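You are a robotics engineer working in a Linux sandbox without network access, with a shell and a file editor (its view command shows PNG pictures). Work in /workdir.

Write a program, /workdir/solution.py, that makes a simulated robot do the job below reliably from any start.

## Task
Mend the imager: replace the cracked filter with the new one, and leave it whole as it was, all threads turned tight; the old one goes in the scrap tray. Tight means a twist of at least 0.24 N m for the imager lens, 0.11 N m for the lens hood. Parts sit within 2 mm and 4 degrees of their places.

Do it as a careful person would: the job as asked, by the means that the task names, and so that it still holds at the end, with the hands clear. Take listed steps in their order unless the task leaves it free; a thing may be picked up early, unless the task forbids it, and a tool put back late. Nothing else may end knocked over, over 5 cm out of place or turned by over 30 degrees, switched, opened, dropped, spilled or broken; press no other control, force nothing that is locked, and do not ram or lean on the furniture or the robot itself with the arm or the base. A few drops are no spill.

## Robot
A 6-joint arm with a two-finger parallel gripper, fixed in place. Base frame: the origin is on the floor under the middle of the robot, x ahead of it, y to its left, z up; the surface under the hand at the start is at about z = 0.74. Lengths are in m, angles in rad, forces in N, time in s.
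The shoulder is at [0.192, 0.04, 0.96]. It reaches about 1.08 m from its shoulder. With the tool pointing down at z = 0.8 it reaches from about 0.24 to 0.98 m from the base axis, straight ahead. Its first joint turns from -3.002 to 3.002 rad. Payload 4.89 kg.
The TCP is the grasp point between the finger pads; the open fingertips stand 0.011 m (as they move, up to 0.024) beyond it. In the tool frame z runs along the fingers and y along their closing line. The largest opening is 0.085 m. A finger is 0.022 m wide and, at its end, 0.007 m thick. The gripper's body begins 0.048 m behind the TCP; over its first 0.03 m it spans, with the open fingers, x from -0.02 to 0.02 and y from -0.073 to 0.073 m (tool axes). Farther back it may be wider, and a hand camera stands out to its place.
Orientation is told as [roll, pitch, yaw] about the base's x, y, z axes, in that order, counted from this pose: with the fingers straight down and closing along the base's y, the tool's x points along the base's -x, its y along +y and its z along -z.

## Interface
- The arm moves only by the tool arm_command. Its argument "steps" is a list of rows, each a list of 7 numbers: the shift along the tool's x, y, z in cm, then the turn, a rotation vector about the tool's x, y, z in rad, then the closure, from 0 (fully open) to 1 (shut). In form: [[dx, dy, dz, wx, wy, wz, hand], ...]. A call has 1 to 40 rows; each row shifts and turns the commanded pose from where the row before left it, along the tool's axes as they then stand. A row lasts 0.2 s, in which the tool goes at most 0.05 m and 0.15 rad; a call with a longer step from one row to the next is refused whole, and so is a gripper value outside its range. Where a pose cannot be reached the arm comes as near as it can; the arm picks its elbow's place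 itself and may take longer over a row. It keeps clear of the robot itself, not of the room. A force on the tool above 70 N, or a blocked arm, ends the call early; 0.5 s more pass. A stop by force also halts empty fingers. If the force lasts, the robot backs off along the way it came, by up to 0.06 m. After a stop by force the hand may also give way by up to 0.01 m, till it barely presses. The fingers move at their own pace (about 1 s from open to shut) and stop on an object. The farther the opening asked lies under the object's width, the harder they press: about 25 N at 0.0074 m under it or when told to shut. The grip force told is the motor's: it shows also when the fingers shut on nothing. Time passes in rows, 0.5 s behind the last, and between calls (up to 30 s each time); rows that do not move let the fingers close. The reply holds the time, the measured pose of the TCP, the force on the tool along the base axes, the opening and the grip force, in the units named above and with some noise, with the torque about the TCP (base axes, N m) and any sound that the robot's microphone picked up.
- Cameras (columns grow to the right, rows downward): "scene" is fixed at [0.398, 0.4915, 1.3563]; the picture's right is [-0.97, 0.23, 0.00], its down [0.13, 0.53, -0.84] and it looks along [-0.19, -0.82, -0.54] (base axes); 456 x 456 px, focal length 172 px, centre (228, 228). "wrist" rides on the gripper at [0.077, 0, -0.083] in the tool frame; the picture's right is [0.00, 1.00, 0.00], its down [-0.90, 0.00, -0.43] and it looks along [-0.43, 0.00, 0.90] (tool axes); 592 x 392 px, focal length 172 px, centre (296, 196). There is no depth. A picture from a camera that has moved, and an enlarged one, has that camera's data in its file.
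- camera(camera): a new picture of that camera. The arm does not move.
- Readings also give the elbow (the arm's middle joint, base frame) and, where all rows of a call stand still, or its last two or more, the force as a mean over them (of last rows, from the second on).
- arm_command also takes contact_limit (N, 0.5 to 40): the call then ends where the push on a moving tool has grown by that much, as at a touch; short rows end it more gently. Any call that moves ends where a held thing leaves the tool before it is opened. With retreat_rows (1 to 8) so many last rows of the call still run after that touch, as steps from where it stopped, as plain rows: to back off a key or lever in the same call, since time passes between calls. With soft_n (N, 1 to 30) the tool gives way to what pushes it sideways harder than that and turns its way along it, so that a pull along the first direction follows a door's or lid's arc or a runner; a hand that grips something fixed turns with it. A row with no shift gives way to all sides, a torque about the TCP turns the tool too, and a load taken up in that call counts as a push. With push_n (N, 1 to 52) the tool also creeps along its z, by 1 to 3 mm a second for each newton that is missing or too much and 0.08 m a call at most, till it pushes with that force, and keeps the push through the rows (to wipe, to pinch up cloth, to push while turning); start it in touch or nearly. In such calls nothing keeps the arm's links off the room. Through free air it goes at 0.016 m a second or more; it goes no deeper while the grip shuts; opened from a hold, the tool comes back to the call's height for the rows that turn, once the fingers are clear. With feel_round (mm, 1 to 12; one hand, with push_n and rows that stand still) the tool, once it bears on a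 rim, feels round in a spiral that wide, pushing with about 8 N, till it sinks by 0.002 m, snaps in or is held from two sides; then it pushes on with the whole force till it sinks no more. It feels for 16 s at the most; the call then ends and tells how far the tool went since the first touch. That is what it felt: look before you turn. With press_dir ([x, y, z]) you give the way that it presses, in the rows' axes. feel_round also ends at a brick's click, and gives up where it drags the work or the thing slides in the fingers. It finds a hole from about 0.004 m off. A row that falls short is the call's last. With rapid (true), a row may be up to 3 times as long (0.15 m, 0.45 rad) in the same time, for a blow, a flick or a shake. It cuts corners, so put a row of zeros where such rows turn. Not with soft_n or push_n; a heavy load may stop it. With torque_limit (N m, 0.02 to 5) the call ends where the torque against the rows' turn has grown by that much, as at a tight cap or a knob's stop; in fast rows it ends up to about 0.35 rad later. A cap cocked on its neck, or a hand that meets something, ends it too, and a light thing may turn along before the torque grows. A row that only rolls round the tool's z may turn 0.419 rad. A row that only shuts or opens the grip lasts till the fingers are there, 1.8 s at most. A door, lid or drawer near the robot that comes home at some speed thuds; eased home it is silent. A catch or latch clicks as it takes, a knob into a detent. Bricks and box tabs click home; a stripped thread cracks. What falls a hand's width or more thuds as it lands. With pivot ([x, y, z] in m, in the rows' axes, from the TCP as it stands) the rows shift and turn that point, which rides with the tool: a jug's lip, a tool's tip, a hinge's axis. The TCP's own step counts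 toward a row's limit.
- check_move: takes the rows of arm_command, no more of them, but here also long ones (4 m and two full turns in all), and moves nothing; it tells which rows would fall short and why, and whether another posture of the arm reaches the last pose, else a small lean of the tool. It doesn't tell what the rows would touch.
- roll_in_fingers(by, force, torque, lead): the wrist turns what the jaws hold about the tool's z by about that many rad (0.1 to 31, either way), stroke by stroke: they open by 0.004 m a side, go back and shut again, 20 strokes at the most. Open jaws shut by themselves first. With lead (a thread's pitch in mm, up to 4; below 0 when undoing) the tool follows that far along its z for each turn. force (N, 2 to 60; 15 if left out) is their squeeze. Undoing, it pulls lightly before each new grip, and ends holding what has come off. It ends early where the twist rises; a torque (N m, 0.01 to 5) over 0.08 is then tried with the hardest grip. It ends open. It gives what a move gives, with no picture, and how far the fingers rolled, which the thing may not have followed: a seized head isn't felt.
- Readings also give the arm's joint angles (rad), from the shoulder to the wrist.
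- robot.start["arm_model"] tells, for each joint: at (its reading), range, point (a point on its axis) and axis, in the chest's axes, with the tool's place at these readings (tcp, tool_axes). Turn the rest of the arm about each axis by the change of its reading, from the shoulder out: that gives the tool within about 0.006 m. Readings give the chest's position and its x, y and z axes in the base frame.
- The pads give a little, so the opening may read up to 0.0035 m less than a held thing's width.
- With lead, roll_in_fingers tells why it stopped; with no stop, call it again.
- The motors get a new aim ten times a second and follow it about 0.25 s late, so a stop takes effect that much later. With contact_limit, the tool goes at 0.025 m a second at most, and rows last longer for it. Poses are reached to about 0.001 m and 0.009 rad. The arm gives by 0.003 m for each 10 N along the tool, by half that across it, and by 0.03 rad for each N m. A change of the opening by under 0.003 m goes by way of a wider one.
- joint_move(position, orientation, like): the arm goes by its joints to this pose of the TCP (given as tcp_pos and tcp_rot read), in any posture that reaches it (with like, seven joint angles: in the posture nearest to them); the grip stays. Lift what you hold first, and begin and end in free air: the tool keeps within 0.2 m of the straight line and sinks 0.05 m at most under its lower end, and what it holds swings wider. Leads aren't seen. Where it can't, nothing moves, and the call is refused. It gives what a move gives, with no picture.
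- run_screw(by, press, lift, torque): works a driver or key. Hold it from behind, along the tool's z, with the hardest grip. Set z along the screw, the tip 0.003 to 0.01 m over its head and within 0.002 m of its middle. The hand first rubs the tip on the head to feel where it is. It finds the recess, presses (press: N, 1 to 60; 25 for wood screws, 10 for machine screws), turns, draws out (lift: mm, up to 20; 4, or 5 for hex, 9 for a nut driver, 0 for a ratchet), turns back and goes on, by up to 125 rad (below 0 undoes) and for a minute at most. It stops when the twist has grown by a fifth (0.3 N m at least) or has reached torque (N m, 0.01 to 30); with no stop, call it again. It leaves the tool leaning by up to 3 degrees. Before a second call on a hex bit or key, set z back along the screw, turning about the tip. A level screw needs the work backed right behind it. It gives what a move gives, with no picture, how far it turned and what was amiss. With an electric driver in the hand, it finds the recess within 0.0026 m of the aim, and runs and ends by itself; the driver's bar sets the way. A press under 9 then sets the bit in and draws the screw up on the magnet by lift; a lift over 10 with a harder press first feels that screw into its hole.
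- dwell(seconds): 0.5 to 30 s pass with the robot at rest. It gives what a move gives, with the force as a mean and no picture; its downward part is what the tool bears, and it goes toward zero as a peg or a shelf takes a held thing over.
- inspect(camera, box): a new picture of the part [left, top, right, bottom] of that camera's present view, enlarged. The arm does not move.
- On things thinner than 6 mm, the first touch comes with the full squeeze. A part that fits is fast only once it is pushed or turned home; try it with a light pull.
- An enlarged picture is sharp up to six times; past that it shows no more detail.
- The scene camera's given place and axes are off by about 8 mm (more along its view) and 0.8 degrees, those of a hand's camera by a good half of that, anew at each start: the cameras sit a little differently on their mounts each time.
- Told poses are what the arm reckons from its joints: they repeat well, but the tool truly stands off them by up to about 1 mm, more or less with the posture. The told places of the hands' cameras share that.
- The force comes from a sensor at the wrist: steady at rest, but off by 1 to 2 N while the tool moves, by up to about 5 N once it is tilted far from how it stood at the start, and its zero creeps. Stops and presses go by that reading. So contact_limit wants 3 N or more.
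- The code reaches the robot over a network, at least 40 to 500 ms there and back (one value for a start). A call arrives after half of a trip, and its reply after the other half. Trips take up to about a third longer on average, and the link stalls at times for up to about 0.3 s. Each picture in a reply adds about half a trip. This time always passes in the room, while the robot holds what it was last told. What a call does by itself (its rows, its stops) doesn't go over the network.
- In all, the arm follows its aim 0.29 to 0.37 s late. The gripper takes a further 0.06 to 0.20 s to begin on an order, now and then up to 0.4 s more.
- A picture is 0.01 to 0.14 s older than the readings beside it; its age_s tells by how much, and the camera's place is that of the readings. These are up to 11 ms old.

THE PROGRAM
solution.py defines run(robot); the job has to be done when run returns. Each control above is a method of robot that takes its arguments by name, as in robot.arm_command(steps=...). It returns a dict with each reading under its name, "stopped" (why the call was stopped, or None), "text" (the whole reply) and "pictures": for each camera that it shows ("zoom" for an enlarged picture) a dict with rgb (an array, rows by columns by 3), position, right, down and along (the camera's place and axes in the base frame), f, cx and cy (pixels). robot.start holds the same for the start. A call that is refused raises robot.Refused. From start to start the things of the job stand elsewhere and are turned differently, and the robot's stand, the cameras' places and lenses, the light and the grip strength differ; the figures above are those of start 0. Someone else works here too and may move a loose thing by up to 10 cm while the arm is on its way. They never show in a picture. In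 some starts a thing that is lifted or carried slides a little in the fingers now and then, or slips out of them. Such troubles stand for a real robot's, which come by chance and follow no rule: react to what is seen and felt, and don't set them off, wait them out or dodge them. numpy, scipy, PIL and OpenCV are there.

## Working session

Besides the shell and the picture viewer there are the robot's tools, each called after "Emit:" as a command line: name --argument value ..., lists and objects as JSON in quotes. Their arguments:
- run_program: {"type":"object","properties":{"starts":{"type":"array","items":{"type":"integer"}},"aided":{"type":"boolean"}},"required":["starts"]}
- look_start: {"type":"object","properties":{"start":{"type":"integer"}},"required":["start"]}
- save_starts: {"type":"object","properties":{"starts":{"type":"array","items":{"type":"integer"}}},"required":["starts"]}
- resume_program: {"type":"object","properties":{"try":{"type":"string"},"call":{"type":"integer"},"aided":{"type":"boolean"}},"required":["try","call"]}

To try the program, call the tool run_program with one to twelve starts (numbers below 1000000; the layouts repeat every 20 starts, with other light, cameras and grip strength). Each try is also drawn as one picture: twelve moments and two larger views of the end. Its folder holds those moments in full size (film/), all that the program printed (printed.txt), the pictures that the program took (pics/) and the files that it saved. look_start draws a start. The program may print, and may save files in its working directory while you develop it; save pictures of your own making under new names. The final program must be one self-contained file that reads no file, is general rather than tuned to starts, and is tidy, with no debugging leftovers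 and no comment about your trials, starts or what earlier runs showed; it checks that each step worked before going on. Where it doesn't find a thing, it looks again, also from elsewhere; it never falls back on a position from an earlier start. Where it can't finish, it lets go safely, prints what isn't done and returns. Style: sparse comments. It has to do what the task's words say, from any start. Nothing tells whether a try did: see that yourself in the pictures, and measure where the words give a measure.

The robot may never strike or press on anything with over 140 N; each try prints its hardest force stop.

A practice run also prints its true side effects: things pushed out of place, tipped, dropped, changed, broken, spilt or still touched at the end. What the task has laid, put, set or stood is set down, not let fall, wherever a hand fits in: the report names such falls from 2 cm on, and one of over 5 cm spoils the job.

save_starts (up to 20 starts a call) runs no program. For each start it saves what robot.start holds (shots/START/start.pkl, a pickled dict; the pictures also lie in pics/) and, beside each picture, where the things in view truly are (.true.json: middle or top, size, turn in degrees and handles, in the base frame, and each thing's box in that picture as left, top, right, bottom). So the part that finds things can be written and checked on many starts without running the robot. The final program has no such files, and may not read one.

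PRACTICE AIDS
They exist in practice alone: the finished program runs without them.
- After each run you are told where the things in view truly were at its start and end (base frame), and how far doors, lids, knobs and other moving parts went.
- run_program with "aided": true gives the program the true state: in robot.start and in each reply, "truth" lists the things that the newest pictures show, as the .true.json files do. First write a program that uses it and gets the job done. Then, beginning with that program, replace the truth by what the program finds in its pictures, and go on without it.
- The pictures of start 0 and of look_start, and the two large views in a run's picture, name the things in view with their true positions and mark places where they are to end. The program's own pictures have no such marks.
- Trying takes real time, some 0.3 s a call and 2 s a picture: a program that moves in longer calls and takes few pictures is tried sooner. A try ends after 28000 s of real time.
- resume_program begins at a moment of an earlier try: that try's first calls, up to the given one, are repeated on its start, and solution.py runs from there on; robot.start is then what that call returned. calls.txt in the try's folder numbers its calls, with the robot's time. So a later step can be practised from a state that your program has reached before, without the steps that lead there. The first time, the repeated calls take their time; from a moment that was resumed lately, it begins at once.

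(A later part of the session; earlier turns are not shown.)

```bash
cd /workdir; cat > lib.py <<'EOF'
import numpy as np, cv2, pickle
from scipy.spatial.transform import Rotation as Rot
R0 = np.diag([-1.0, 1.0, -1.0])
def rot_of(rpy): return Rot.from_euler('xyz', rpy).as_matrix() @ R0
def down(yaw, pitch=0.0): return Rot.from_euler('xyz', [0, pitch, yaw]).as_matrix() @ R0
class Arm:
    def __init__(s, robot):
        s.r = robot; s.last = robot.start
        s.p = np.array(robot.start['tcp_pos']); s.R = rot_of(robot.start['tcp_rot']); s.hand = 0.0
    def note(s, r, tag=''):
        s.last = r
        print(tag, {k: (np.round(v,4).tolist() if not isinstance(v,str) and v is not None else v) for k, v in r.items() if k in ('t','tcp_pos','tcp_rot','contact_force','wrist_torque','gripper_width','grasp_force','stopped')})
        extra=[l for l in r['text'].split('\n') if not l.startswith(('t:','tcp_','contact_force','wrist_torque','gripper_w','grasp_f','joint angles','elbow','chest'))]
        if extra: print('    ', extra)
        return r
    def sync(s):
        s.p = np.array(s.last['tcp_pos']); s.R = rot_of(s.last['tcp_rot'])
    def rows(s, p, R, hand, step=0.04, turn=0.12):
        rv = Rot.from_matrix(s.R.T @ R).as_rotvec()
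        n = max(1, int(np.ceil(max(np.linalg.norm(p - s.p) / step, np.linalg.norm(rv) / turn))))
        out = []
        for i in range(n):
            Ri = s.R @ Rot.from_rotvec(rv * i / n).as_matrix()
            out.append([*(Ri.T @ (p - s.p) / n * 100), *(rv / n), hand])
        return [[float(x) for x in r] for r in out]
    def go(s, p=None, R=None, hand=None, step=0.04, turn=0.12, tag='go', still=0, **kw):
        p = s.p if p is None else np.array(p, float); R = s.R if R is None else R
        hand = s.hand if hand is None else hand
        rows = s.rows(p, R, hand, step, turn)+[[0,0,0,0,0,0,hand]]*still
        for i in range(0, len(rows), 40):
            r = s.r.arm_command(steps=rows[i:i+40], **kw)
            if r['stopped']: break
        s.p, s.R, s.hand = p, R, hand
        s.note(r, tag)
        if r['stopped']: s.sync()
        return r
def proj(pic, P):
    d = np.asarray(P, float) - np.asarray(pic['position'])
    z = d @ np.asarray(pic['along'])
    return np.stack([pic['cx'] + pic['f'] * (d @ np.asarray(pic['right'])) / z, pic['cy'] + pic['f'] * (d @ np.asarray(pic['down'])) / z], -1)
def zoom(robot, pic, P, half, cam='wrist'):
    u, v = proj(pic, P)
    h, w = pic['rgb'].shape[:2]
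    l = int(np.clip(u - half, 0, w - 2 * half)); t = int(np.clip(v - half, 0, h - 2 * half))
    r = robot.inspect(camera=cam, box=[l, t, l + 2 * half, t + 2 * half])
    z = r['pictures']['zoom']
    print('zoom', [l,t,l+2*half,t+2*half], z['rgb'].shape, z['f'], z['cx'], z['cy'])
    return z
def truth(r):
    t = r.get('truth')
    if isinstance(t, dict): t = t.get('things', t)
    return {x['name']: x for x in t}
EOF
cat > ex1.py <<'EOF'
def run(robot):
    a = Arm(robot)
    print(robot.start.keys()); print(robot.start['truth'])
    T = truth(robot.start)
    c = np.array(T['lens hood']['centre'])
    robot.inspect(camera='scene', box=[60,130,230,260])
    r = a.go([c[0]-0.02, c[1]-0.05, 1.02], down(0))
    print(r.keys(), r['pictures'].keys())
    pic = robot.camera(camera='wrist')['pictures']['wrist']
    zoom(robot, pic, c, 50)
    a.go([c[0]-0.05, c[1]-0.05, 1.02], down(0,-0.5))
    pic = robot.camera(camera='wrist')['pictures']['wrist']
    zoom(robot, pic, [0.66,0.62,0.87], 100)
    a.go([c[0], c[1], 0.95], down(0))
    pic = robot.camera(camera='wrist')['pictures']['wrist']
    zoom(robot, pic, c, 50)
    a.go([c[0], c[1]-0.12, 0.95], down(np.pi/2))
    a.go([c[0], c[1]-0.12, 0.80], down(np.pi/2))
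    pic = robot.camera(camera='wrist')['pictures']['wrist']
    zoom(robot, pic, c-[0,0,0.04], 70)
    a.go([c[0], c[1]-0.12, 0.95], down(np.pi/2))
    n = np.array(T['new filter']['centre'])
    a.go([n[0], n[1], 0.95], down(0))
    a.go([n[0]-0.02, n[1], 0.79], down(0))
    pic = robot.camera(camera='wrist')['pictures']['wrist']
    zoom(robot, pic, n, 45)
    a.go([n[0], n[1], 0.95], down(0))
EOF
cat lib.py ex1.py > solution.py
```

```text
(no output)
```

Emit:
run_program --starts '[2]' --aided true

```text
start 2: the program ran to its end; ended at 21 s after 20 calls; force stops 0; side effects: none; picture: runs/002_start2/film.png
truly, at the start (base frame, m): new filter middle [0.49, 0.501, 0.747], turned -60.0 degrees; lamp ring middle [0.394, 0.635, 0.803], turned -90.0 degrees; imager lens middle [0.394, 0.635, 0.832], turned -90.0 degrees; lens hood middle [0.394, 0.635, 0.864], turned -90.0 degrees; cracked filter middle [0.394, 0.635, 0.861], turned -90.0 degrees; scrap tray inside top [0.384, 0.81, 0.744], turned 90.0 degrees; brown mailer left inner wall middle [0.338, 0.243, 0.741], turned to 0.0 degrees (shut 90.0, open 0.0); brown mailer left wall top middle [0.338, 0.215, 0.741], turned to -0.0 degrees (shut 90.0, open 0.0); loan battery middle [0.464, 0.333, 0.753], turned -2.0 degrees; brown mailer left outer wall middle [0.338, 0.187, 0.741], turned to -0.0 degrees (shut 90.0, open 0.0); brown mailer left front ear middle [0.263, 0.18, 0.741], turned to -0.0 degrees (shut 90.0, open 0.0); brown mailer left back ear middle [0.413, 0.18, 0.741], turned to 0.0 degrees (shut 90.0, open 0.0); brown mailer left lid wing middle [0.492, 0.172, 0.741], turned to 0.0 degrees (shut 90.0, open 0.0); brown mailer middle [0.338, 0.065, 0.741], turned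 -90.0 degrees; brown mailer front wall middle [0.261, 0.065, 0.741], turned to 0.0 degrees (shut 90.0, open 0.0); brown mailer back wall middle [0.415, 0.065, 0.741], turned to -0.0 degrees (shut 90.0, open 0.0)
truly, at the end (base frame, m): new filter middle [0.49, 0.501, 0.747], turned -60.0 degrees; lamp ring middle [0.394, 0.635, 0.803], turned -90.0 degrees; imager lens middle [0.394, 0.635, 0.832], turned -90.0 degrees; lens hood middle [0.394, 0.635, 0.864], turned -90.0 degrees; cracked filter middle [0.394, 0.635, 0.861], turned -90.0 degrees; scrap tray inside top [0.384, 0.81, 0.744], turned 90.0 degrees; loan battery middle [0.464, 0.333, 0.753], turned -2.0 degrees; leaflet middle [0.677, 0.645, 0.873], turned -89.0 degrees; brown mailer left inner wall middle [0.338, 0.243, 0.741], turned to 0.0 degrees (shut 90.0, open 0.0); scrap tray middle [0.384, 0.81, 0.753], turned -90.0 degrees; brown mailer left wall top middle [0.338, 0.215, 0.741], turned to -0.0 degrees (shut 90.0, open 0.0); brown mailer left lid wing middle [0.492, 0.172, 0.741], turned to 0.0 degrees (shut 90.0, open 0.0); brown mailer left back ear middle [0.413, 0.18, 0.741], turned to 0.0 degrees (shut 90.0, open 0.0); brown mailer left outer wall middle [0.338, 0.187, 0.741], turned to -0.0 degrees (shut 90.0, open 0.0); brown mailer left front ear middle [0.263, 0.18, 0.741], turned to -0.0 degrees (shut 90.0, open 0.0)
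truly, parts that move: brown mailer left inner wall turns from 90 (shut) to 0 (open) degrees: 0 at the start, 0 to 0 on the way, 0 at the end; brown mailer left wall top turns from 90 (shut) to 0 (open) degrees: -0 at the start, -0 to -0 on the way, -0 at the end; brown mailer left outer wall turns from 90 (shut) to 0 (open) degrees: -0 at the start, -0 to -0 on the way, -0 at the end; brown mailer left front ear turns from 90 (shut) to 0 (open) degrees: -0 at the start, -0 to -0 on the way, -0 at the end; brown mailer left back ear turns from 90 (shut) to 0 (open) degrees: 0 at the start, 0 to 0 on the way, 0 at the end; brown mailer left lid wing turns from 90 (shut) to 0 (open) degrees: 0 at the start, 0 to 0 on the way, 0 at the end; brown mailer front wall turns from 90 (shut) to 0 (open) degrees: 0 at the start, 0 to 0 on the way, 0 at the end; brown mailer back wall turns from 90 (shut) to 0 (open) degrees: -0 at the start, -0 to -0 on the way, -0 at the end
9, 'tcp_pos': [0.343, 0.5853, 1.0206], 'tcp_rot': [0.002, -0.501, -0.002], 'contact_force': [0.3, 0.3, 1.0], 'wrist_torque': [-0.02, 0.07, -0.02], 'gripper_width': 0.0852, 'grasp_force': 0.2}
     ["joints allow a turn about the tool's z of: [1.92, -4.014]"]
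zoom [208, 132, 408, 332] (392, 592, 3) 337.9 272.5 125.4
go {'stopped': None, 't': 6.9, 'tcp_pos': [0.3939, 0.6351, 0.9508], 'tcp_rot': [-0.003, 0.004, -0.002], 'contact_force': [0.1, 0.1, -0.1], 'wrist_torque': [-0.01, 0.0, 0.0], 'gripper_width': 0.0852, 'grasp_force': 0.1}
     ["joints allow a turn about the tool's z of: [2.094, -3.84]"]
zoom [246, 142, 346, 242] (392, 592, 3) 675.9 296.0 211.7
go {'stopped': None, 't': 10.8, 'tcp_pos': [0.3939, 0.5142, 0.9504], 'tcp_rot': [0.003, -0.005, 1.572], 'contact_force': [-0.1, 0.5, -0.4], 'wrist_torque': [-0.09, -0.01, 0.01], 'gripper_width': 0.0852, 'grasp_force': 0.2}
     ["joints allow a turn about the tool's z of: [3.84, -2.269]"]
go {'stopped': None, 't': 12.2, 'tcp_pos': [0.3939, 0.5146, 0.8004], 'tcp_rot': [0.003, -0.003, 1.571], 'contact_force': [-0.2, 0.9, 0.4], 'wrist_torque': [-0.13, -0.04, 0.02], 'gripper_width': 0.0852, 'grasp_force': 0.1}
     ["joints allow a turn about the tool's z of: [3.84, -2.269]"]
zoom [225, 252, 365, 392] (392, 592, 3) 482.8 298.8 -156.8
go {'stopped': None, 't': 14.1, 'tcp_pos': [0.3936, 0.5146, 0.95], 'tcp_rot': [0.002, -0.002, 1.571], 'contact_force': [0.0, 0.5, -0.2], 'wrist_torque': [-0.07, -0.01, 0.0], 'gripper_width': 0.0852, 'grasp_force': 0.0}
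     ["joints allow a turn about the tool's z of: [3.84, -2.269]"]
go {'stopped': None, 't': 17.6, 'tcp_pos': [0.4904, 0.5007, 0.9506], 'tcp_rot': [-0.002, 0.0, 0.0], 'contact_force': [-0.1, 0.5, -0.4], 'wrist_torque': [-0.09, -0.03, 0.0], 'gripper_width': 0.0852, 'grasp_force': 0.0}
     ["joints allow a turn about the tool's z of: [2.269, -3.665]"]
go {'stopped': None, 't': 19.3, 'tcp_pos': [0.4693, 0.5009, 0.7901], 'tcp_rot': [-0.002, 0.0, 0.003], 'contact_force': [0.2, 0.4, 0.5], 'wrist_torque': [-0.05, 0.02, 0.01], 'gripper_width': 0.0852, 'grasp_force': 0.0}
     ["joints allow a turn about the tool's z of: [2.269, -3.665]"]
zoom [251, 187, 341, 277] (392, 592, 3) 751.0 296.0 39.2
go {'stopped': None, 't': 21.3, 'tcp_pos': [0.4898, 0.5009, 0.9505], 'tcp_rot': [-0.002, 0.0, 0.003], 'contact_force': [0.2, 0.5, -0.5], 'wrist_torque': [-0.09, 0.02, 0.0], 'gripper_width': 0.0852, 'grasp_force': 0.1}
     ["joints allow a turn about the tool's z of: [2.269, -3.665]"]
```

```bash
cd /workdir; ls runs/002_start2 runs/002_start2/*/; cat runs/002_start2/calls.txt | cut -c1-200; head -c 3000 runs/002_start2/printed.txt
```

```text
runs/002_start2:
calls.txt
film
film.png
pics
printed.txt
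solution.py

runs/002_start2/film/:
00_0s.png
01_0s.png
02_5s.png
03_5s.png
04_5s.png
05_11s.png
06_11s.png
07_18s.png
08_18s.png
09_18s.png
10_21s.png
11_21s.png

runs/002_start2/pics/:
000_scene.json
000_scene.png
000_wrist.json
000_wrist.png
001_zoom.json
001_zoom.png
003_wrist.json
003_wrist.png
004_zoom.json
004_zoom.png
006_wrist.json
006_wrist.png
007_zoom.json
007_zoom.png
010_wrist.json
010_wrist.png
011_zoom.json
011_zoom.png
015_wrist.json
015_wrist.png
016_zoom.json
016_zoom.png
021_wrist.json
021_wrist.png
022_zoom.json
022_zoom.png
1 0.1 s inspect
2 2.6 s arm_command
3 2.8 s camera
4 3.0 s inspect
5 4.9 s arm_command
6 5.0 s camera
7 5.2 s inspect
8 6.9 s arm_command
9 7.0 s camera
10 7.2 s inspect
11 10.8 s arm_command
12 12.2 s arm_command
13 12.4 s camera
14 12.6 s inspect
15 14.1 s arm_command
16 17.6 s arm_command
17 19.3 s arm_command
18 19.4 s camera
19 19.6 s inspect
20 21.3 s arm_command
dict_keys(['stopped', 'text', 't', 'tcp_pos', 'tcp_rot', 'contact_force', 'wrist_torque', 'gripper_width', 'grasp_force', 'joint angles', 'elbow', 'chest position', 'chest axes', 'truth', 'pictures', 'arm_model'])
[{'name': 'new filter', 'centre': [0.49, 0.501, 0.747], 'size': [0.04, 0.04, 0.014], 'yaw': -60.0, 'tilt': 0, 'foot_top_z': [0.74, 0.754]}, {'name': 'lamp ring', 'centre': [0.394, 0.635, 0.803], 'size': [0.058, 0.058, 0.01], 'yaw': -90.0, 'tilt': 0, 'foot_top_z': [0.798, 0.808]}, {'name': 'imager lens', 'centre': [0.394, 0.635, 0.832], 'size': [0.041, 0.041, 0.056], 'yaw': -90.0, 'tilt': 0, 'foot_top_z': [0.804, 0.86]}, {'name': 'lens hood', 'centre': [0.394, 0.635, 0.864], 'size': [0.05, 0.05, 0.036], 'yaw': -90.0, 'tilt': 0, 'foot_top_z': [0.846, 0.882]}, {'name': 'cracked filter', 'centre': [0.394, 0.635, 0.861], 'size': [0.04, 0.04, 0.014], 'yaw': -90.0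, 'tilt': 0, 'foot_top_z': [0.854, 0.868]}, {'name': 'scrap tray inside', 'top': [0.384, 0.81, 0.744], 'size': [0.1, 0.08], 'yaw': 90.0}, {'name': 'brown mailer left inner wall', 'centre': [0.338, 0.243, 0.741], 'handles': [[0.338, 0.261, 0.741]], 'moves': 'turns', 'axis': [1.0, 0.0, 0.0], 'pivot': [0.338, 0.218, 0.741], 'now': 0.0, 'shut_open': [90.0, 0.0]}, {'name': 'brown mailer left wall top', 'centre': [0.338, 0.215, 0.741], 'moves': 'turns', 'axis': [1.0, 0.0, 0.0], 'pivot': [0.338, 0.213, 0.741], 'now': -0.0, 'shut_open': [90.0, 0.0]}, {'name': 'loan battery', 'centre': [0.464, 0.333, 0.753], 'size': [0.07, 0.04, 0.026], 'yaw': -2.0, 'tilt': 0, 'foot_top_z': [0.74, 0.766]}, {'name': 'brown mailer left outer wall', 'centre': [0.338, 0.187, 0.741], 'moves': 'turns', 'axis': [1.0, 0.0, 0.0], 'pivot': [0.338, 0.161, 0.741], 'now': -0.0, 'shut_open': [90.0, 0.0]}, {'name': 'brown mailer left front ear', 'centre': [0.263, 0.18, 0.741], 'handles': [[0.266, 0.197, 0.741]], 'moves': 'turns', 'axis': [1.0, 0.0, 0.0], 'pivot': [0.261, 0.158, 0.741], 'now': -0.0, 'shut_open': [90.0, 0.0]}, {'name': 'brown mailer left back ear', 'centre': [0.413, 0.18, 0.741], 'handles': [[0.41, 0.197, 0.741]], 'moves': 'turns', 'axis': [1.0, 0.0, 0.0], 'pivot': [0.416, 0.158, 0.741], 'now': 0.0, 'shut_open': [90.0, 0.0]}, {'name': 'brown mailer left lid wing', 'centre': [0.492, 0.172, 0.741], 'handles': [[0.503, 0.188, 0.741]], 'moves': 'turns', 'axis': [1.0, 0.0, 0.0], 'pivot': [0.49, 0.152, 0.741], 'now': 0.0, 'shut_open': [90.0, 0.0]}, {'name': 'brown mailer', 'centre': [0.338, 0.065, 0.741], 'size': [0.191, 0.102, 0.002], 'yaw': -90.0, 'tilt': 0, 'foot_top_z': [0.74, 0.742]}, {'name': 'brown mailer front wall', 'centre': [0.261, 0.065, 0.741], 'moves': 'turns', 'axis': [0.0, 1.0, 0.0], 'pivot':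 [0.287, 0.065, 0.741], 'now': 0.0, 'shut_open': [90.0, 0.0]}, {'name': 'brown mailer back wall', 'centre': [0.415, 0.065, 0.741], 'moves': 'turns', 'axis': [0.0, -1.0, 0.0], 'pivot': [0.389, 0.065, 0.741], 'now': -0.0, 'shut_open': [90.0, 0.0]}]
go {'stopped': None, 't': 2.6, 'tcp_pos': [0.3733, 0.5857, 1.0194],
```

```bash
cd /workdir; cat > sheet.py <<'EOF'
import sys,cv2,numpy as np,glob,os
def sheet(files,out,cols=3,w=592,h=392):
    ims=[]
    for f in files:
        im=cv2.imread(f) if isinstance(f,str) else f
        s=min(w/im.shape[1],h/im.shape[0]); im=cv2.resize(im,None,fx=s,fy=s,interpolation=cv2.INTER_AREA if s<1 else cv2.INTER_CUBIC)
        c=np.zeros((h,w,3),np.uint8); c[:im.shape[0],:im.shape[1]]=im[:h,:w]
        if isinstance(f,str): cv2.putText(c,os.path.basename(f)[:-4],(4,16),0,0.5,(0,255,0),1)
        ims.append(c)
    while len(ims)%cols: ims.append(ims[0]*0)
    cv2.imwrite(out,np.vstack([np.hstack(ims[i:i+cols]) for i in range(0,len(ims),cols)]))
if __name__=='__main__':
    sheet(sys.argv[3:],sys.argv[1],int(sys.argv[2]))
EOF
P=runs/002_start2/pics; python3 sheet.py v/a.png 3 $P/001_zoom.png $P/004_zoom.png $P/007_zoom.png $P/010_wrist.png $P/011_zoom.png $P/015_wrist.png $P/016_zoom.png $P/021_wrist.png $P/022_zoom.png
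```

```text
(no output)
```

View /workdir/v/a.png

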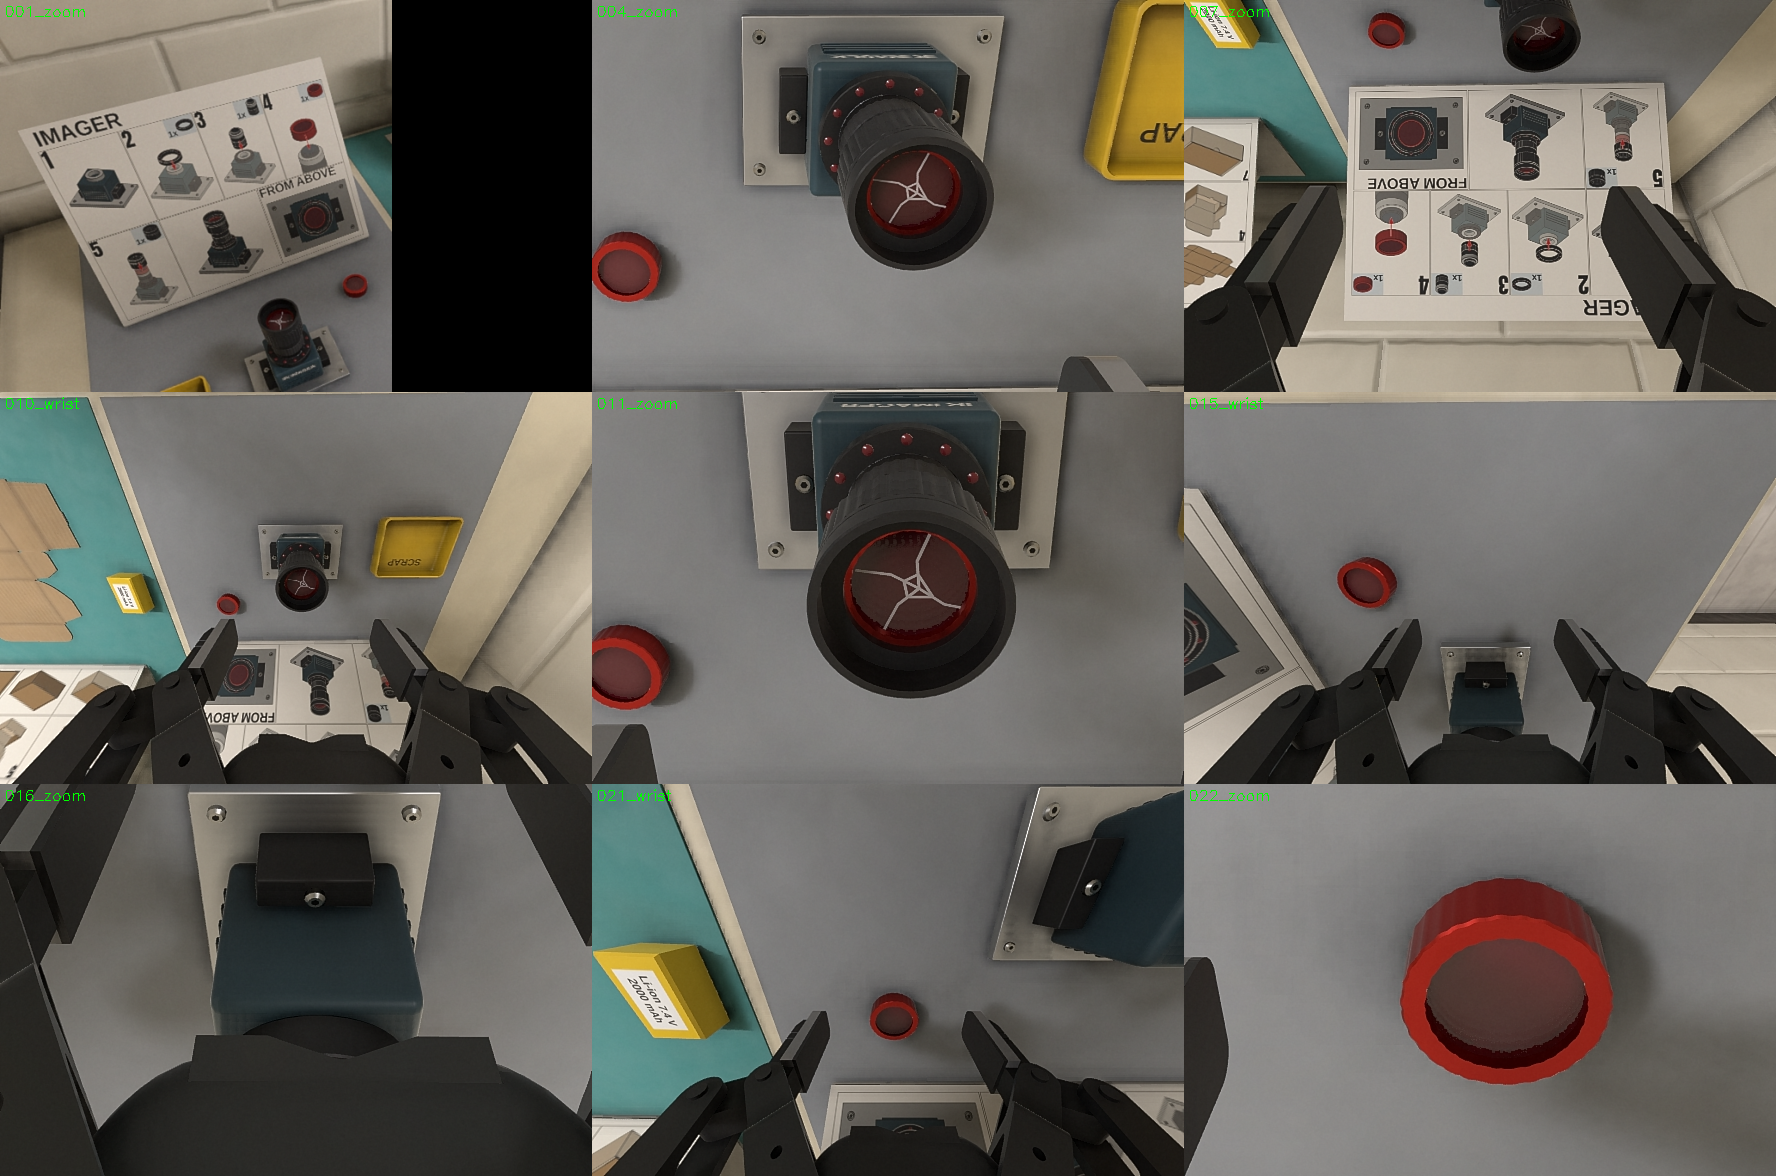

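```bash
cd /workdir; cat >> lib.py <<'EOF'
def show(r, *names):
    T = truth(r)
    for n in names or ('lens hood','imager lens','cracked filter','new filter','lamp ring'):
        if n in T: print('      T', n, T[n]['centre'], T[n]['yaw'], T[n]['tilt'], T[n]['foot_top_z'])
def shot(robot): 
    r = robot.camera(camera='wrist'); return r['pictures']['wrist']
def tshow(robot, *names):
    r = robot.camera(camera='wrist')
    if 'truth' in r: show(r, *names)
    return r['pictures']['wrist']
EOF
cat > ex2.py <<'EOF'
def run(robot):
    a = Arm(robot)
    T = truth(robot.start)
    c = np.array(T['lens hood']['centre'])
    a.go([c[0]-0.02, c[1]-0.05, 1.02], down(0))
    a.go([c[0]+0.05, c[1], 1.04], down(0,-0.4))
    pic = shot(robot)
    robot.inspect(camera='wrist', box=[215,170,305,290])
    robot.inspect(camera='wrist', box=[285,170,375,290])
    a.go([c[0], c[1], 0.95], down(0))
    a.go([c[0], c[1], 0.885], down(0))
    a.go(hand=0.5)
    tshow(robot)
    r = a.note(robot.roll_in_fingers(by=-3.0, force=30, lead=-1.0),'roll'); print(r.keys())
    tshow(robot)
    r = a.note(robot.roll_in_fingers(by=-6.0, force=30, lead=-1.0),'roll')
    tshow(robot)
    r = a.note(robot.roll_in_fingers(by=-20.0, force=30, lead=-1.0),'roll')
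    tshow(robot)
EOF
cat lib.py ex2.py > solution.py
```

```text
(no output)
```

Emit:
run_program --starts '[2]' --aided true

```text
start 2: the program ran to its end; ended at 105 s after 15 calls; force stops 0; side effects: ir hood is still touched; picture: runs/003_start2/film.png
truly, at the start (base frame, m): new filter middle [0.49, 0.501, 0.747], turned -60.0 degrees; lamp ring middle [0.394, 0.635, 0.803], turned -90.0 degrees; imager lens middle [0.394, 0.635, 0.832], turned -90.0 degrees; lens hood middle [0.394, 0.635, 0.864], turned -90.0 degrees; cracked filter middle [0.394, 0.635, 0.861], turned -90.0 degrees; scrap tray inside top [0.384, 0.81, 0.744], turned 90.0 degrees; brown mailer left inner wall middle [0.338, 0.243, 0.741], turned to 0.0 degrees (shut 90.0, open 0.0); brown mailer left wall top middle [0.338, 0.215, 0.741], turned to -0.0 degrees (shut 90.0, open 0.0); loan battery middle [0.464, 0.333, 0.753], turned -2.0 degrees; brown mailer left outer wall middle [0.338, 0.187, 0.741], turned to -0.0 degrees (shut 90.0, open 0.0); brown mailer left front ear middle [0.263, 0.18, 0.741], turned to -0.0 degrees (shut 90.0, open 0.0); brown mailer left back ear middle [0.413, 0.18, 0.741], turned to 0.0 degrees (shut 90.0, open 0.0); brown mailer left lid wing middle [0.492, 0.172, 0.741], turned to 0.0 degrees (shut 90.0, open 0.0); brown mailer middle [0.338, 0.065, 0.741], turned -90.0 degrees; brown mailer front wall middle [0.261, 0.065, 0.741], turned to 0.0 degrees (shut 90.0, open 0.0); brown mailer back wall middle [0.415, 0.065, 0.741], turned to -0.0 degrees (shut 90.0, open 0.0)
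truly, at the end (base frame, m): new filter middle [0.49, 0.501, 0.747], turned -60.0 degrees; lamp ring middle [0.394, 0.635, 0.803], turned -90.0 degrees; imager lens middle [0.394, 0.635, 0.832], turned -90.0 degrees; lens hood middle [0.394, 0.635, 0.872], turned -64.0 degrees; cracked filter middle [0.394, 0.635, 0.861], turned -90.0 degrees; scrap tray inside top [0.384, 0.81, 0.744], turned 90.0 degrees; scrap tray middle [0.384, 0.81, 0.753], turned -90.0 degrees; leaflet middle [0.677, 0.645, 0.873], turned -89.0 degrees; loan battery middle [0.464, 0.333, 0.753], turned -2.0 degrees; brown mailer left inner wall middle [0.338, 0.243, 0.741], turned to 0.0 degrees (shut 90.0, open 0.0)
truly, parts that move: brown mailer left inner wall turns from 90 (shut) to 0 (open) degrees: 0 at the start, 0 to 0 on the way, 0 at the end; brown mailer left wall top turns from 90 (shut) to 0 (open) degrees: -0 at the start, -0 to -0 on the way, -0 at the end; brown mailer left outer wall turns from 90 (shut) to 0 (open) degrees: -0 at the start, -0 to -0 on the way, -0 at the end; brown mailer left front ear turns from 90 (shut) to 0 (open) degrees: -0 at the start, -0 to -0 on the way, -0 at the end; brown mailer left back ear turns from 90 (shut) to 0 (open) degrees: 0 at the start, 0 to 0 on the way, 0 at the end; brown mailer left lid wing turns from 90 (shut) to 0 (open) degrees: 0 at the start, 0 to 0 on the way, 0 at the end; brown mailer front wall turns from 90 (shut) to 0 (open) degrees: 0 at the start, 0 to 0 on the way, 0 at the end; brown mailer back wall turns from 90 (shut) to 0 (open) degrees: -0 at the start, -0 to -0 on the way, -0 at the end
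.84]"]
      T lens hood [0.394, 0.635, 0.864] -90.0 0 [0.846, 0.882]
      T imager lens [0.394, 0.635, 0.832] -90.0 0 [0.804, 0.86]
      T cracked filter [0.394, 0.635, 0.861] -90.0 0 [0.854, 0.868]
      T new filter [0.49, 0.501, 0.747] -60.0 0 [0.74, 0.754]
      T lamp ring [0.394, 0.635, 0.803] -90.0 0 [0.798, 0.808]
roll {'stopped': None, 't': 20.6, 'tcp_pos': [0.3945, 0.6347, 0.8861], 'tcp_rot': [0.0, 0.003, 3.0], 'contact_force': [-0.1, 0.9, 0.5], 'wrist_torque': [-0.14, -0.02, 0.02], 'gripper_width': 0.0745, 'grasp_force': 0.1}
     ['mean force: [-0.11, 0.72, 0.45]', 'fingers rolled: -3.002', 'strokes: 2']
dict_keys(['stopped', 'text', 't', 'tcp_pos', 'tcp_rot', 'contact_force', 'mean force', 'wrist_torque', 'gripper_width', 'grasp_force', 'joint angles', 'elbow', 'chest position', 'chest axes', 'fingers rolled', 'strokes', 'truth', 'pictures'])
      T lens hood [0.394, 0.635, 0.864] 82.0 0 [0.846, 0.882]
      T imager lens [0.394, 0.635, 0.832] -90.0 0 [0.804, 0.86]
      T cracked filter [0.394, 0.635, 0.861] -90.0 0 [0.854, 0.868]
      T new filter [0.49, 0.501, 0.747] -60.0 0 [0.74, 0.754]
      T lamp ring [0.394, 0.635, 0.803] -90.0 0 [0.798, 0.808]
roll {'stopped': None, 't': 55.8, 'tcp_pos': [0.3941, 0.6348, 0.8877], 'tcp_rot': [-0.007, -0.004, 2.712], 'contact_force': [-0.3, 0.7, 0.2], 'wrist_torque': [-0.12, -0.05, 0.0], 'gripper_width': 0.0745, 'grasp_force': 0.1}
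     ['mean force: [-0.34, 0.7, 0.07]', 'fingers rolled: -6.004', 'strokes: 3']
      T lens hood [0.394, 0.635, 0.865] 65.0 0 [0.847, 0.883]
      T imager lens [0.394, 0.635, 0.832] -90.0 0 [0.804, 0.86]
      T cracked filter [0.394, 0.635, 0.861] -90.0 0 [0.854, 0.868]
      T new filter [0.49, 0.501, 0.747] -60.0 0 [0.74, 0.754]
      T lamp ring [0.394, 0.635, 0.803] -90.0 0 [0.798, 0.808]
roll {'stopped': 'it has come off its thread and is still held', 't': 105.1, 'tcp_pos': [0.3935, 0.6346, 0.8952], 'tcp_rot': [-0.007, 0.0, -2.693], 'contact_force': [0.1, 0.2, -0.6], 'wrist_torque': [-0.05, 0.0, -0.01], 'gripper_width': 0.05, 'grasp_force': 25.3}
     ['fingers rolled: -10.297', 'strokes: 4', 'stopped: it has come off its thread and is still held']
      T lens hood [0.394, 0.635, 0.872] -64.0 1 [0.853, 0.89]
      T imager lens [0.394, 0.635, 0.832] -90.0 0 [0.804, 0.86]
      T cracked filter [0.394, 0.635, 0.861] -90.0 0 [0.854, 0.868]
      T new filter [0.49, 0.501, 0.747] -60.0 0 [0.74, 0.754]
      T lamp ring [0.394, 0.635, 0.803] -90.0 0 [0.798, 0.808]
```

```bash
cd /workdir; tail -n +8 runs/003_start2/printed.txt | head -6 | cut -c1-300; P=runs/003_start2/pics; ls $P/*.png; python3 -c "
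import cv2,glob,numpy as np
f=sorted(glob.glob('$P/*zoom.png'))
a=[cv2.rotate(cv2.imread(x),cv2.ROTATE_180) for x in f]
cv2.imwrite('v/a.png',cv2.resize(np.hstack(a[::-1]),None,fx=1.5,fy=1.5,interpolation=cv2.INTER_CUBIC))
"; python3 sheet.py v/b.png 2 $(ls $P/*wrist.png | tail -4)
```

```text
     ["joints allow a turn about the tool's z of: [2.094, -3.84]"]
go {'stopped': None, 't': 9.3, 'tcp_pos': [0.3936, 0.6349, 0.8854], 'tcp_rot': [0.0, 0.004, -0.002], 'contact_force': [-0.3, 0.2, 0.0], 'wrist_torque': [-0.06, -0.03, 0.01], 'gripper_width': 0.05, 'grasp_force': 19.9}
     ['mean force: [-0.11, 0.14, 0.07]', "joints allow a turn about the tool's z of: [2.094, -3.84]"]
      T lens hood [0.394, 0.635, 0.864] -90.0 0 [0.846, 0.882]
      T imager lens [0.394, 0.635, 0.832] -90.0 0 [0.804, 0.86]
      T cracked filter [0.394, 0.635, 0.861] -90.0 0 [0.854, 0.868]
runs/003_start2/pics/000_scene.png
runs/003_start2/pics/000_wrist.png
runs/003_start2/pics/003_wrist.png
runs/003_start2/pics/004_zoom.png
runs/003_start2/pics/005_zoom.png
runs/003_start2/pics/010_wrist.png
runs/003_start2/pics/013_wrist.png
runs/003_start2/pics/016_wrist.png
runs/003_start2/pics/019_wrist.png
```

View /workdir/v/a.png

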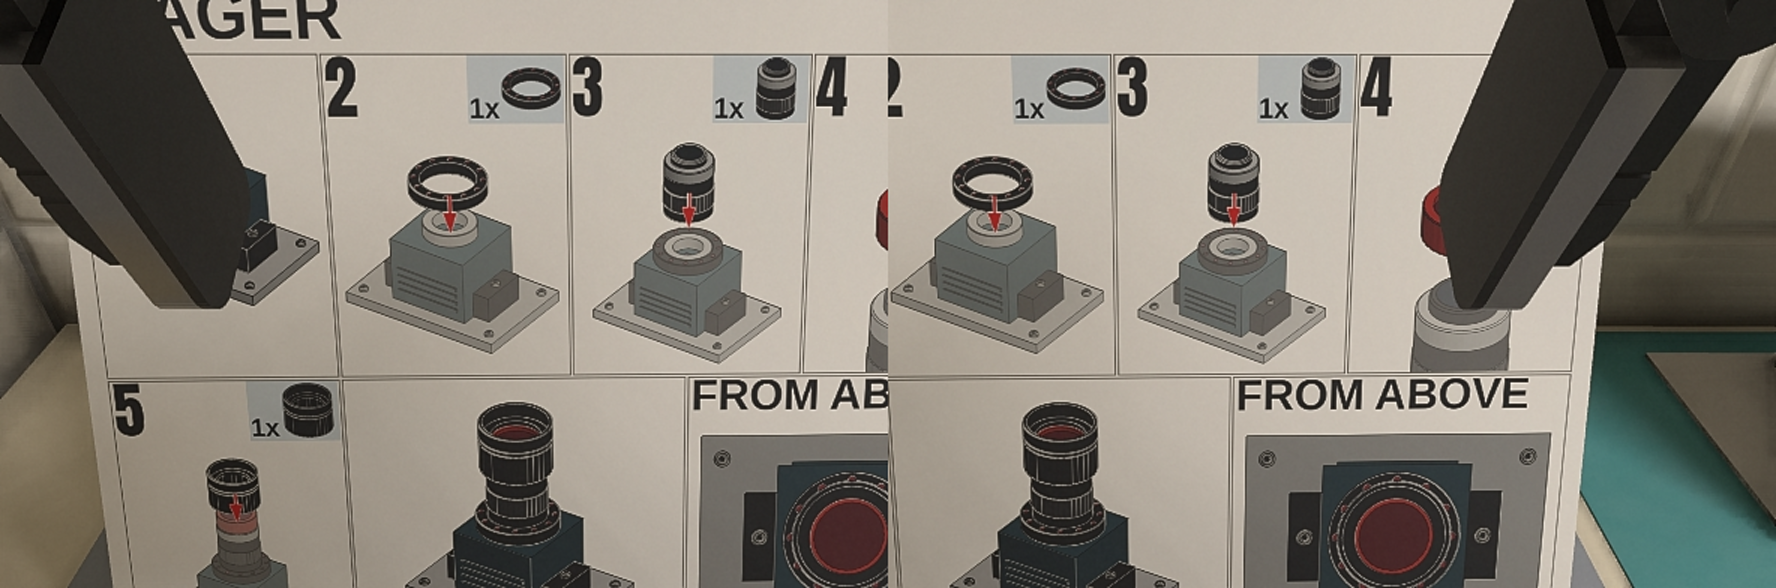

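View /workdir/v/b.png

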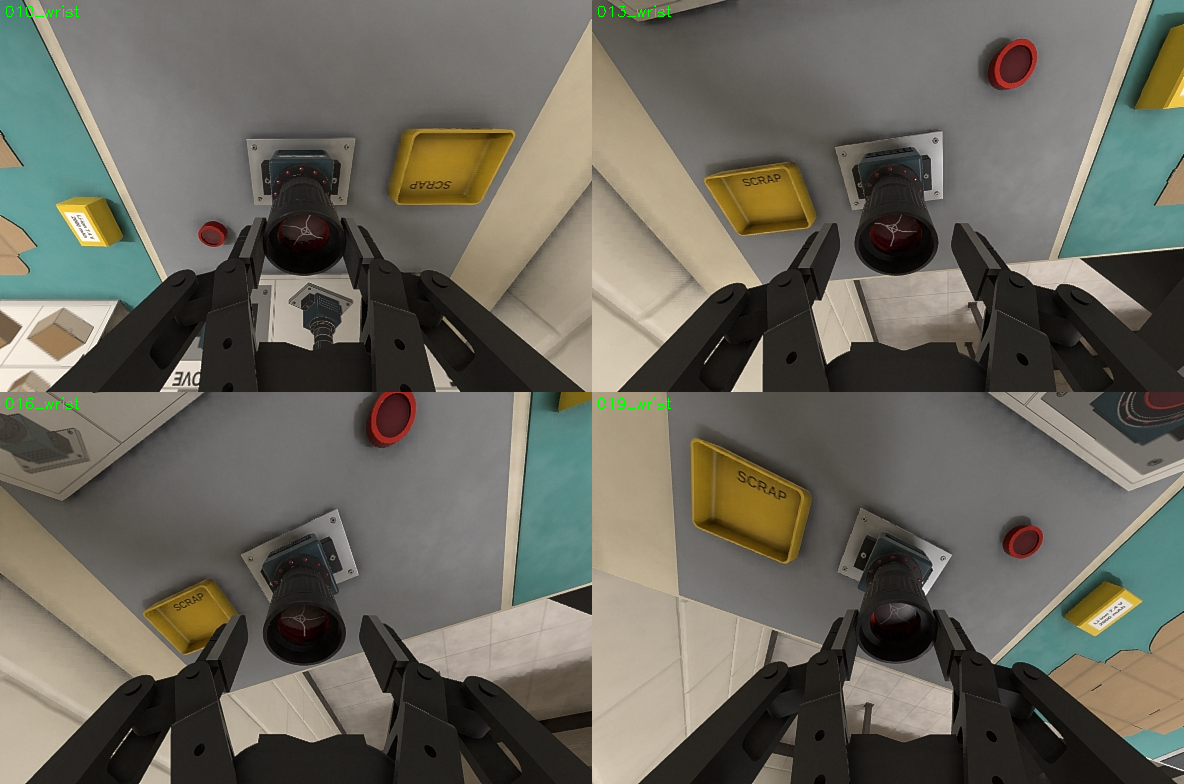

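```bash
cd /workdir; cat runs/003_start2/calls.txt | tail -4; cat > ex3.py <<'EOF'
def run(robot):
    a = Arm(robot); a.hand=0.6
    c = np.array([0.394,0.635,0.864])
    a.go(a.p+[0,0,0.06], step=0.01)
    pic=tshow(robot)
    zoom(robot,pic,a.p-[0,0,0.02],60)
    a.go([0.30,0.55,0.955], down(np.pi))
    a.go([0.30,0.55,0.80], down(np.pi))
    pic=tshow(robot)
    a.go([0.30,0.55,0.77], step=0.003, contact_limit=4)
    tshow(robot)
    a.go(hand=0.1)
    a.go(a.p+[0,0,0.18])
    tshow(robot)
    a.go([c[0]-0.07, c[1], 0.96], down(0), hand=0)
    a.go([c[0]-0.06, c[1], 0.87], down(0,-0.6))
    pic=tshow(robot)
    zoom(robot,pic,c,50)
    a.go([c[0]-0.07, c[1], 0.96], down(0))
    a.go([c[0], c[1], 0.93], down(0))
    a.go([c[0], c[1], 0.880], down(0), hand=0.3)
    pic=tshow(robot)
    zoom(robot,pic,c,50)
    a.go(hand=0.65)
    pic=tshow(robot)
    zoom(robot,pic,c,50)
    for i in range(8):
        a.go(a.p+[0,0,0.001], still=3)
    pic=tshow(robot)
    a.go(a.p+[0,0,0.03], step=0.005)
    pic=tshow(robot)
    zoom(robot,pic,c+[0,0,0.02],60)
EOF
cat lib.py ex3.py > solution.py
```

```text
12 55.8 s roll_in_fingers
13 55.9 s camera
14 105.1 s roll_in_fingers
15 105.3 s camera
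```

Emit:
resume_program --try "003_start2" --call 15 --aided true

```text
start 2: the program ran to its end; ended at 142 s after 35 calls; force stops 0; side effects: none; picture: runs/004_start2/film.png
truly, at the start (base frame, m): new filter middle [0.49, 0.501, 0.747], turned -60.0 degrees; lamp ring middle [0.394, 0.635, 0.803], turned -90.0 degrees; imager lens middle [0.394, 0.635, 0.832], turned -90.0 degrees; lens hood middle [0.394, 0.635, 0.864], turned -90.0 degrees; cracked filter middle [0.394, 0.635, 0.861], turned -90.0 degrees; scrap tray inside top [0.384, 0.81, 0.744], turned 90.0 degrees; brown mailer left inner wall middle [0.338, 0.243, 0.741], turned to 0.0 degrees (shut 90.0, open 0.0); brown mailer left wall top middle [0.338, 0.215, 0.741], turned to -0.0 degrees (shut 90.0, open 0.0); loan battery middle [0.464, 0.333, 0.753], turned -2.0 degrees; brown mailer left outer wall middle [0.338, 0.187, 0.741], turned to -0.0 degrees (shut 90.0, open 0.0); brown mailer left front ear middle [0.263, 0.18, 0.741], turned to -0.0 degrees (shut 90.0, open 0.0); brown mailer left back ear middle [0.413, 0.18, 0.741], turned to 0.0 degrees (shut 90.0, open 0.0); brown mailer left lid wing middle [0.492, 0.172, 0.741], turned to 0.0 degrees (shut 90.0, open 0.0); brown mailer middle [0.338, 0.065, 0.741], turned -90.0 degrees; brown mailer front wall middle [0.261, 0.065, 0.741], turned to 0.0 degrees (shut 90.0, open 0.0); brown mailer back wall middle [0.415, 0.065, 0.741], turned to -0.0 degrees (shut 90.0, open 0.0)
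truly, at the end (base frame, m): new filter middle [0.49, 0.501, 0.747], turned -60.0 degrees; lamp ring middle [0.394, 0.635, 0.803], turned -90.0 degrees; imager lens middle [0.394, 0.635, 0.832], turned -90.0 degrees; lens hood middle [0.301, 0.55, 0.758], turned -90.0 degrees; cracked filter middle [0.394, 0.635, 0.861], turned -90.0 degrees; scrap tray inside top [0.384, 0.81, 0.744], turned 90.0 degrees; loan battery middle [0.464, 0.333, 0.753], turned -2.0 degrees; brown mailer left inner wall middle [0.338, 0.243, 0.741], turned to 0.0 degrees (shut 90.0, open 0.0); scrap tray middle [0.384, 0.81, 0.753], turned -90.0 degrees; brown mailer left wall top middle [0.338, 0.215, 0.741], turned to -0.0 degrees (shut 90.0, open 0.0); brown mailer left front ear middle [0.263, 0.18, 0.741], turned to -0.0 degrees (shut 90.0, open 0.0); brown mailer left outer wall middle [0.338, 0.187, 0.741], turned to -0.0 degrees (shut 90.0, open 0.0); brown mailer left back ear middle [0.413, 0.18, 0.741], turned to 0.0 degrees (shut 90.0, open 0.0); leaflet middle [0.677, 0.645, 0.873], turned -89.0 degrees
truly, parts that move: brown mailer left inner wall turns from 90 (shut) to 0 (open) degrees: 0 at the start, 0 to 0 on the way, 0 at the end; brown mailer left wall top turns from 90 (shut) to 0 (open) degrees: -0 at the start, -0 to -0 on the way, -0 at the end; brown mailer left outer wall turns from 90 (shut) to 0 (open) degrees: -0 at the start, -0 to -0 on the way, -0 at the end; brown mailer left front ear turns from 90 (shut) to 0 (open) degrees: -0 at the start, -0 to -0 on the way, -0 at the end; brown mailer left back ear turns from 90 (shut) to 0 (open) degrees: 0 at the start, 0 to 0 on the way, 0 at the end; brown mailer left lid wing turns from 90 (shut) to 0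 (open) degrees: 0 at the start, 0 to 0 on the way, 0 at the end; brown mailer front wall turns from 90 (shut) to 0 (open) degrees: 0 at the start, 0 to 0 on the way, 0 at the end; brown mailer back wall turns from 90 (shut) to 0 (open) degrees: -0 at the start, -0 to -0 on the way, -0 at the end
, -2.271], 'contact_force': [0.1, 0.6, 0.2], 'wrist_torque': [-0.09, 0.0, -0.01], 'gripper_width': 0.0299, 'grasp_force': 0.1}
     ['mean force: [0.09, 0.54, -0.06]', "joints allow a turn about the tool's z of: [6.109, 0.0]"]
go {'stopped': None, 't': 135.1, 'tcp_pos': [0.2605, 0.5209, 0.8856], 'tcp_rot': [0.005, -0.002, -2.271], 'contact_force': [-0.1, 0.6, 0.2], 'wrist_torque': [-0.1, -0.04, -0.01], 'gripper_width': 0.0299, 'grasp_force': 0.2}
     ['mean force: [-0.19, 0.84, 0.14]', "joints allow a turn about the tool's z of: [6.109, 0.0]"]
go {'stopped': None, 't': 136.6, 'tcp_pos': [0.2608, 0.5207, 0.8868], 'tcp_rot': [0.005, -0.002, -2.271], 'contact_force': [-0.2, 0.4, 0.2], 'wrist_torque': [-0.07, -0.04, -0.01], 'gripper_width': 0.0299, 'grasp_force': 0.0}
     ['mean force: [-0.12, 0.36, 0.1]', "joints allow a turn about the tool's z of: [6.109, 0.0]"]
go {'stopped': None, 't': 138.1, 'tcp_pos': [0.2608, 0.5208, 0.8877], 'tcp_rot': [0.005, -0.002, -2.271], 'contact_force': [0.0, 0.4, -0.2], 'wrist_torque': [-0.09, 0.0, 0.0], 'gripper_width': 0.0299, 'grasp_force': 0.0}
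     ['mean force: [0.03, 0.26, -0.11]', "joints allow a turn about the tool's z of: [6.109, 0.0]"]
go {'stopped': None, 't': 139.6, 'tcp_pos': [0.2605, 0.5206, 0.8886], 'tcp_rot': [0.005, -0.002, -2.271], 'contact_force': [-0.1, -0.1, -0.2], 'wrist_torque': [-0.01, -0.03, -0.02], 'gripper_width': 0.0299, 'grasp_force': 0.0}
     ['mean force: [-0.2, -0.09, 0.0]', "joints allow a turn about the tool's z of: [6.109, 0.0]"]
      T lens hood [0.301, 0.55, 0.758] -90.0 0 [0.74, 0.776]
      T imager lens [0.394, 0.635, 0.832] -90.0 0 [0.804, 0.86]
      T cracked filter [0.394, 0.635, 0.861] -90.0 0 [0.854, 0.868]
      T new filter [0.49, 0.501, 0.747] -60.0 0 [0.74, 0.754]
      T lamp ring [0.394, 0.635, 0.803] -90.0 0 [0.798, 0.808]
go {'stopped': None, 't': 141.9, 'tcp_pos': [0.2607, 0.5205, 0.919], 'tcp_rot': [0.005, -0.002, -2.271], 'contact_force': [0.1, 0.8, -0.1], 'wrist_torque': [-0.13, 0.0, -0.01], 'gripper_width': 0.0299, 'grasp_force': 0.2}
     ["joints allow a turn about the tool's z of: [6.109, 0.0]"]
      T lens hood [0.301, 0.55, 0.758] -90.0 0 [0.74, 0.776]
      T imager lens [0.394, 0.635, 0.832] -90.0 0 [0.804, 0.86]
      T cracked filter [0.394, 0.635, 0.861] -90.0 0 [0.854, 0.868]
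      T new filter [0.49, 0.501, 0.747] -60.0 0 [0.74, 0.754]
      T lamp ring [0.394, 0.635, 0.803] -90.0 0 [0.798, 0.808]
zoom [310, 0, 430, 120] (392, 592, 3) 563.2 54.3 640.3
```

```bash
cd /workdir; grep -v "      T" runs/004_start2/printed.txt | head -24 | cut -c1-260
```

```text
go {'stopped': None, 't': 107.5, 'tcp_pos': [0.3932, 0.6344, 0.9551], 'tcp_rot': [-0.007, 0.0, -2.693], 'contact_force': [0.3, 0.4, -0.4], 'wrist_torque': [-0.07, 0.04, -0.02], 'gripper_width': 0.05, 'grasp_force': 24.9}
     ["joints allow a turn about the tool's z of: [5.76, -0.349]"]
zoom [235, 169, 355, 289] (392, 592, 3) 563.2 299.3 88.2
go {'stopped': None, 't': 109.5, 'tcp_pos': [0.3, 0.5501, 0.9548], 'tcp_rot': [0.0, -0.003, -3.14], 'contact_force': [0.5, 0.3, -0.1], 'wrist_torque': [-0.06, 0.05, 0.01], 'gripper_width': 0.05, 'grasp_force': 25.7}
     ["joints allow a turn about the tool's z of: [5.236, -0.698]"]
go {'stopped': None, 't': 111.0, 'tcp_pos': [0.3, 0.5497, 0.8002], 'tcp_rot': [-0.002, -0.003, -3.138], 'contact_force': [0.1, -0.2, 0.2], 'wrist_torque': [0.01, 0.01, 0.02], 'gripper_width': 0.05, 'grasp_force': 25.4}
     ["joints allow a turn about the tool's z of: [5.236, -0.698]"]
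go {'stopped': "stopped in row 9: the force on the tool changed by as much as was asked; the commanded pose now lies on the row's line, as far along as the tool got", 't': 113.6, 'tcp_pos': [0.3, 0.5498, 0.7816], 'tcp_rot': [0.0, -0.003, -3.138], 'contact_forc
     ["joints allow a turn about the tool's z of: [5.236, -0.698]", "stopped in row 9: the force on the tool changed by as much as was asked; the commanded pose now lies on the row's line, as far along as the tool got"]
go {'stopped': None, 't': 115.3, 'tcp_pos': [0.3, 0.5498, 0.7816], 'tcp_rot': [0.0, -0.003, -3.138], 'contact_force': [0.4, 0.2, 0.2], 'wrist_torque': [-0.04, 0.05, 0.02], 'gripper_width': 0.0772, 'grasp_force': 0.0}
     ['mean force: [0.37, 0.38, 0.39]', "joints allow a turn about the tool's z of: [5.236, -0.698]"]
go {'stopped': None, 't': 117.0, 'tcp_pos': [0.2993, 0.5494, 0.9615], 'tcp_rot': [-0.002, -0.003, -3.138], 'contact_force': [0.5, 0.6, -0.8], 'wrist_torque': [-0.11, 0.06, -0.01], 'gripper_width': 0.0772, 'grasp_force': 0.0}
     ["joints allow a turn about the tool's z of: [5.236, -0.698]"]
go {'stopped': None, 't': 119.5, 'tcp_pos': [0.3055, 0.5744, 0.9609], 'tcp_rot': [0.009, 0.0, -2.269], 'contact_force': [-0.4, 0.4, 0.0], 'wrist_torque': [-0.07, -0.07, -0.01], 'gripper_width': 0.0852, 'grasp_force': 0.0}
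     ['out of reach, approached as far as the arm can: row 8 (row 8: joint 6 at its end (1 is at the shoulder); short by 0.002 m and 0.052 rad)', "joints allow a turn about the tool's z of: [6.109, 0.0]"]
go {'stopped': None, 't': 121.3, 'tcp_pos': [0.2973, 0.5675, 0.871], 'tcp_rot': [0.024, -0.595, -2.3], 'contact_force': [-0.3, 2.0, 1.3], 'wrist_torque': [-0.16, -0.08, 0.11], 'gripper_width': 0.0852, 'grasp_force': 0.0}
     ["joints allow a turn about the tool's z of: [6.109, 0.0]"]
zoom [492, 0, 592, 100] (392, 592, 3) 675.9 -568.3 768.3
go {'stopped': None, 't': 123.4, 'tcp_pos': [0.3056, 0.5742, 0.9612], 'tcp_rot': [0.005, -0.002, -2.271], 'contact_force': [0.5, 0.4, 0.3], 'wrist_torque': [-0.06, 0.07, 0.0], 'gripper_width': 0.0852, 'grasp_force': 0.1}
     ["joints allow a turn about the tool's z of: [6.109, 0.0]"]
go {'stopped': None, 't': 124.5, 'tcp_pos': [0.2606, 0.5207, 0.9311], 'tcp_rot': [0.005, 0.0, -2.271], 'contact_force': [-0.2, -0.2, -0.1], 'wrist_torque': [0.01, -0.03, 0.02], 'gripper_width': 0.0852, 'grasp_force': 0.0}
     ["joints allow a turn about the tool's z of: [6.109, 0.0]"]
go {'stopped': None, 't': 125.6, 'tcp_pos': [0.2605, 0.5208, 0.8806], 'tcp_rot': [0.005, -0.002, -2.271], 'contact_force': [0.1, 0.1, 0.0], 'wrist_torque': [-0.03, 0.0, 0.01], 'gripper_width': 0.06, 'grasp_force': 0.2}
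     ["joints allow a turn about the tool's z of: [6.109, 0.0]"]
```

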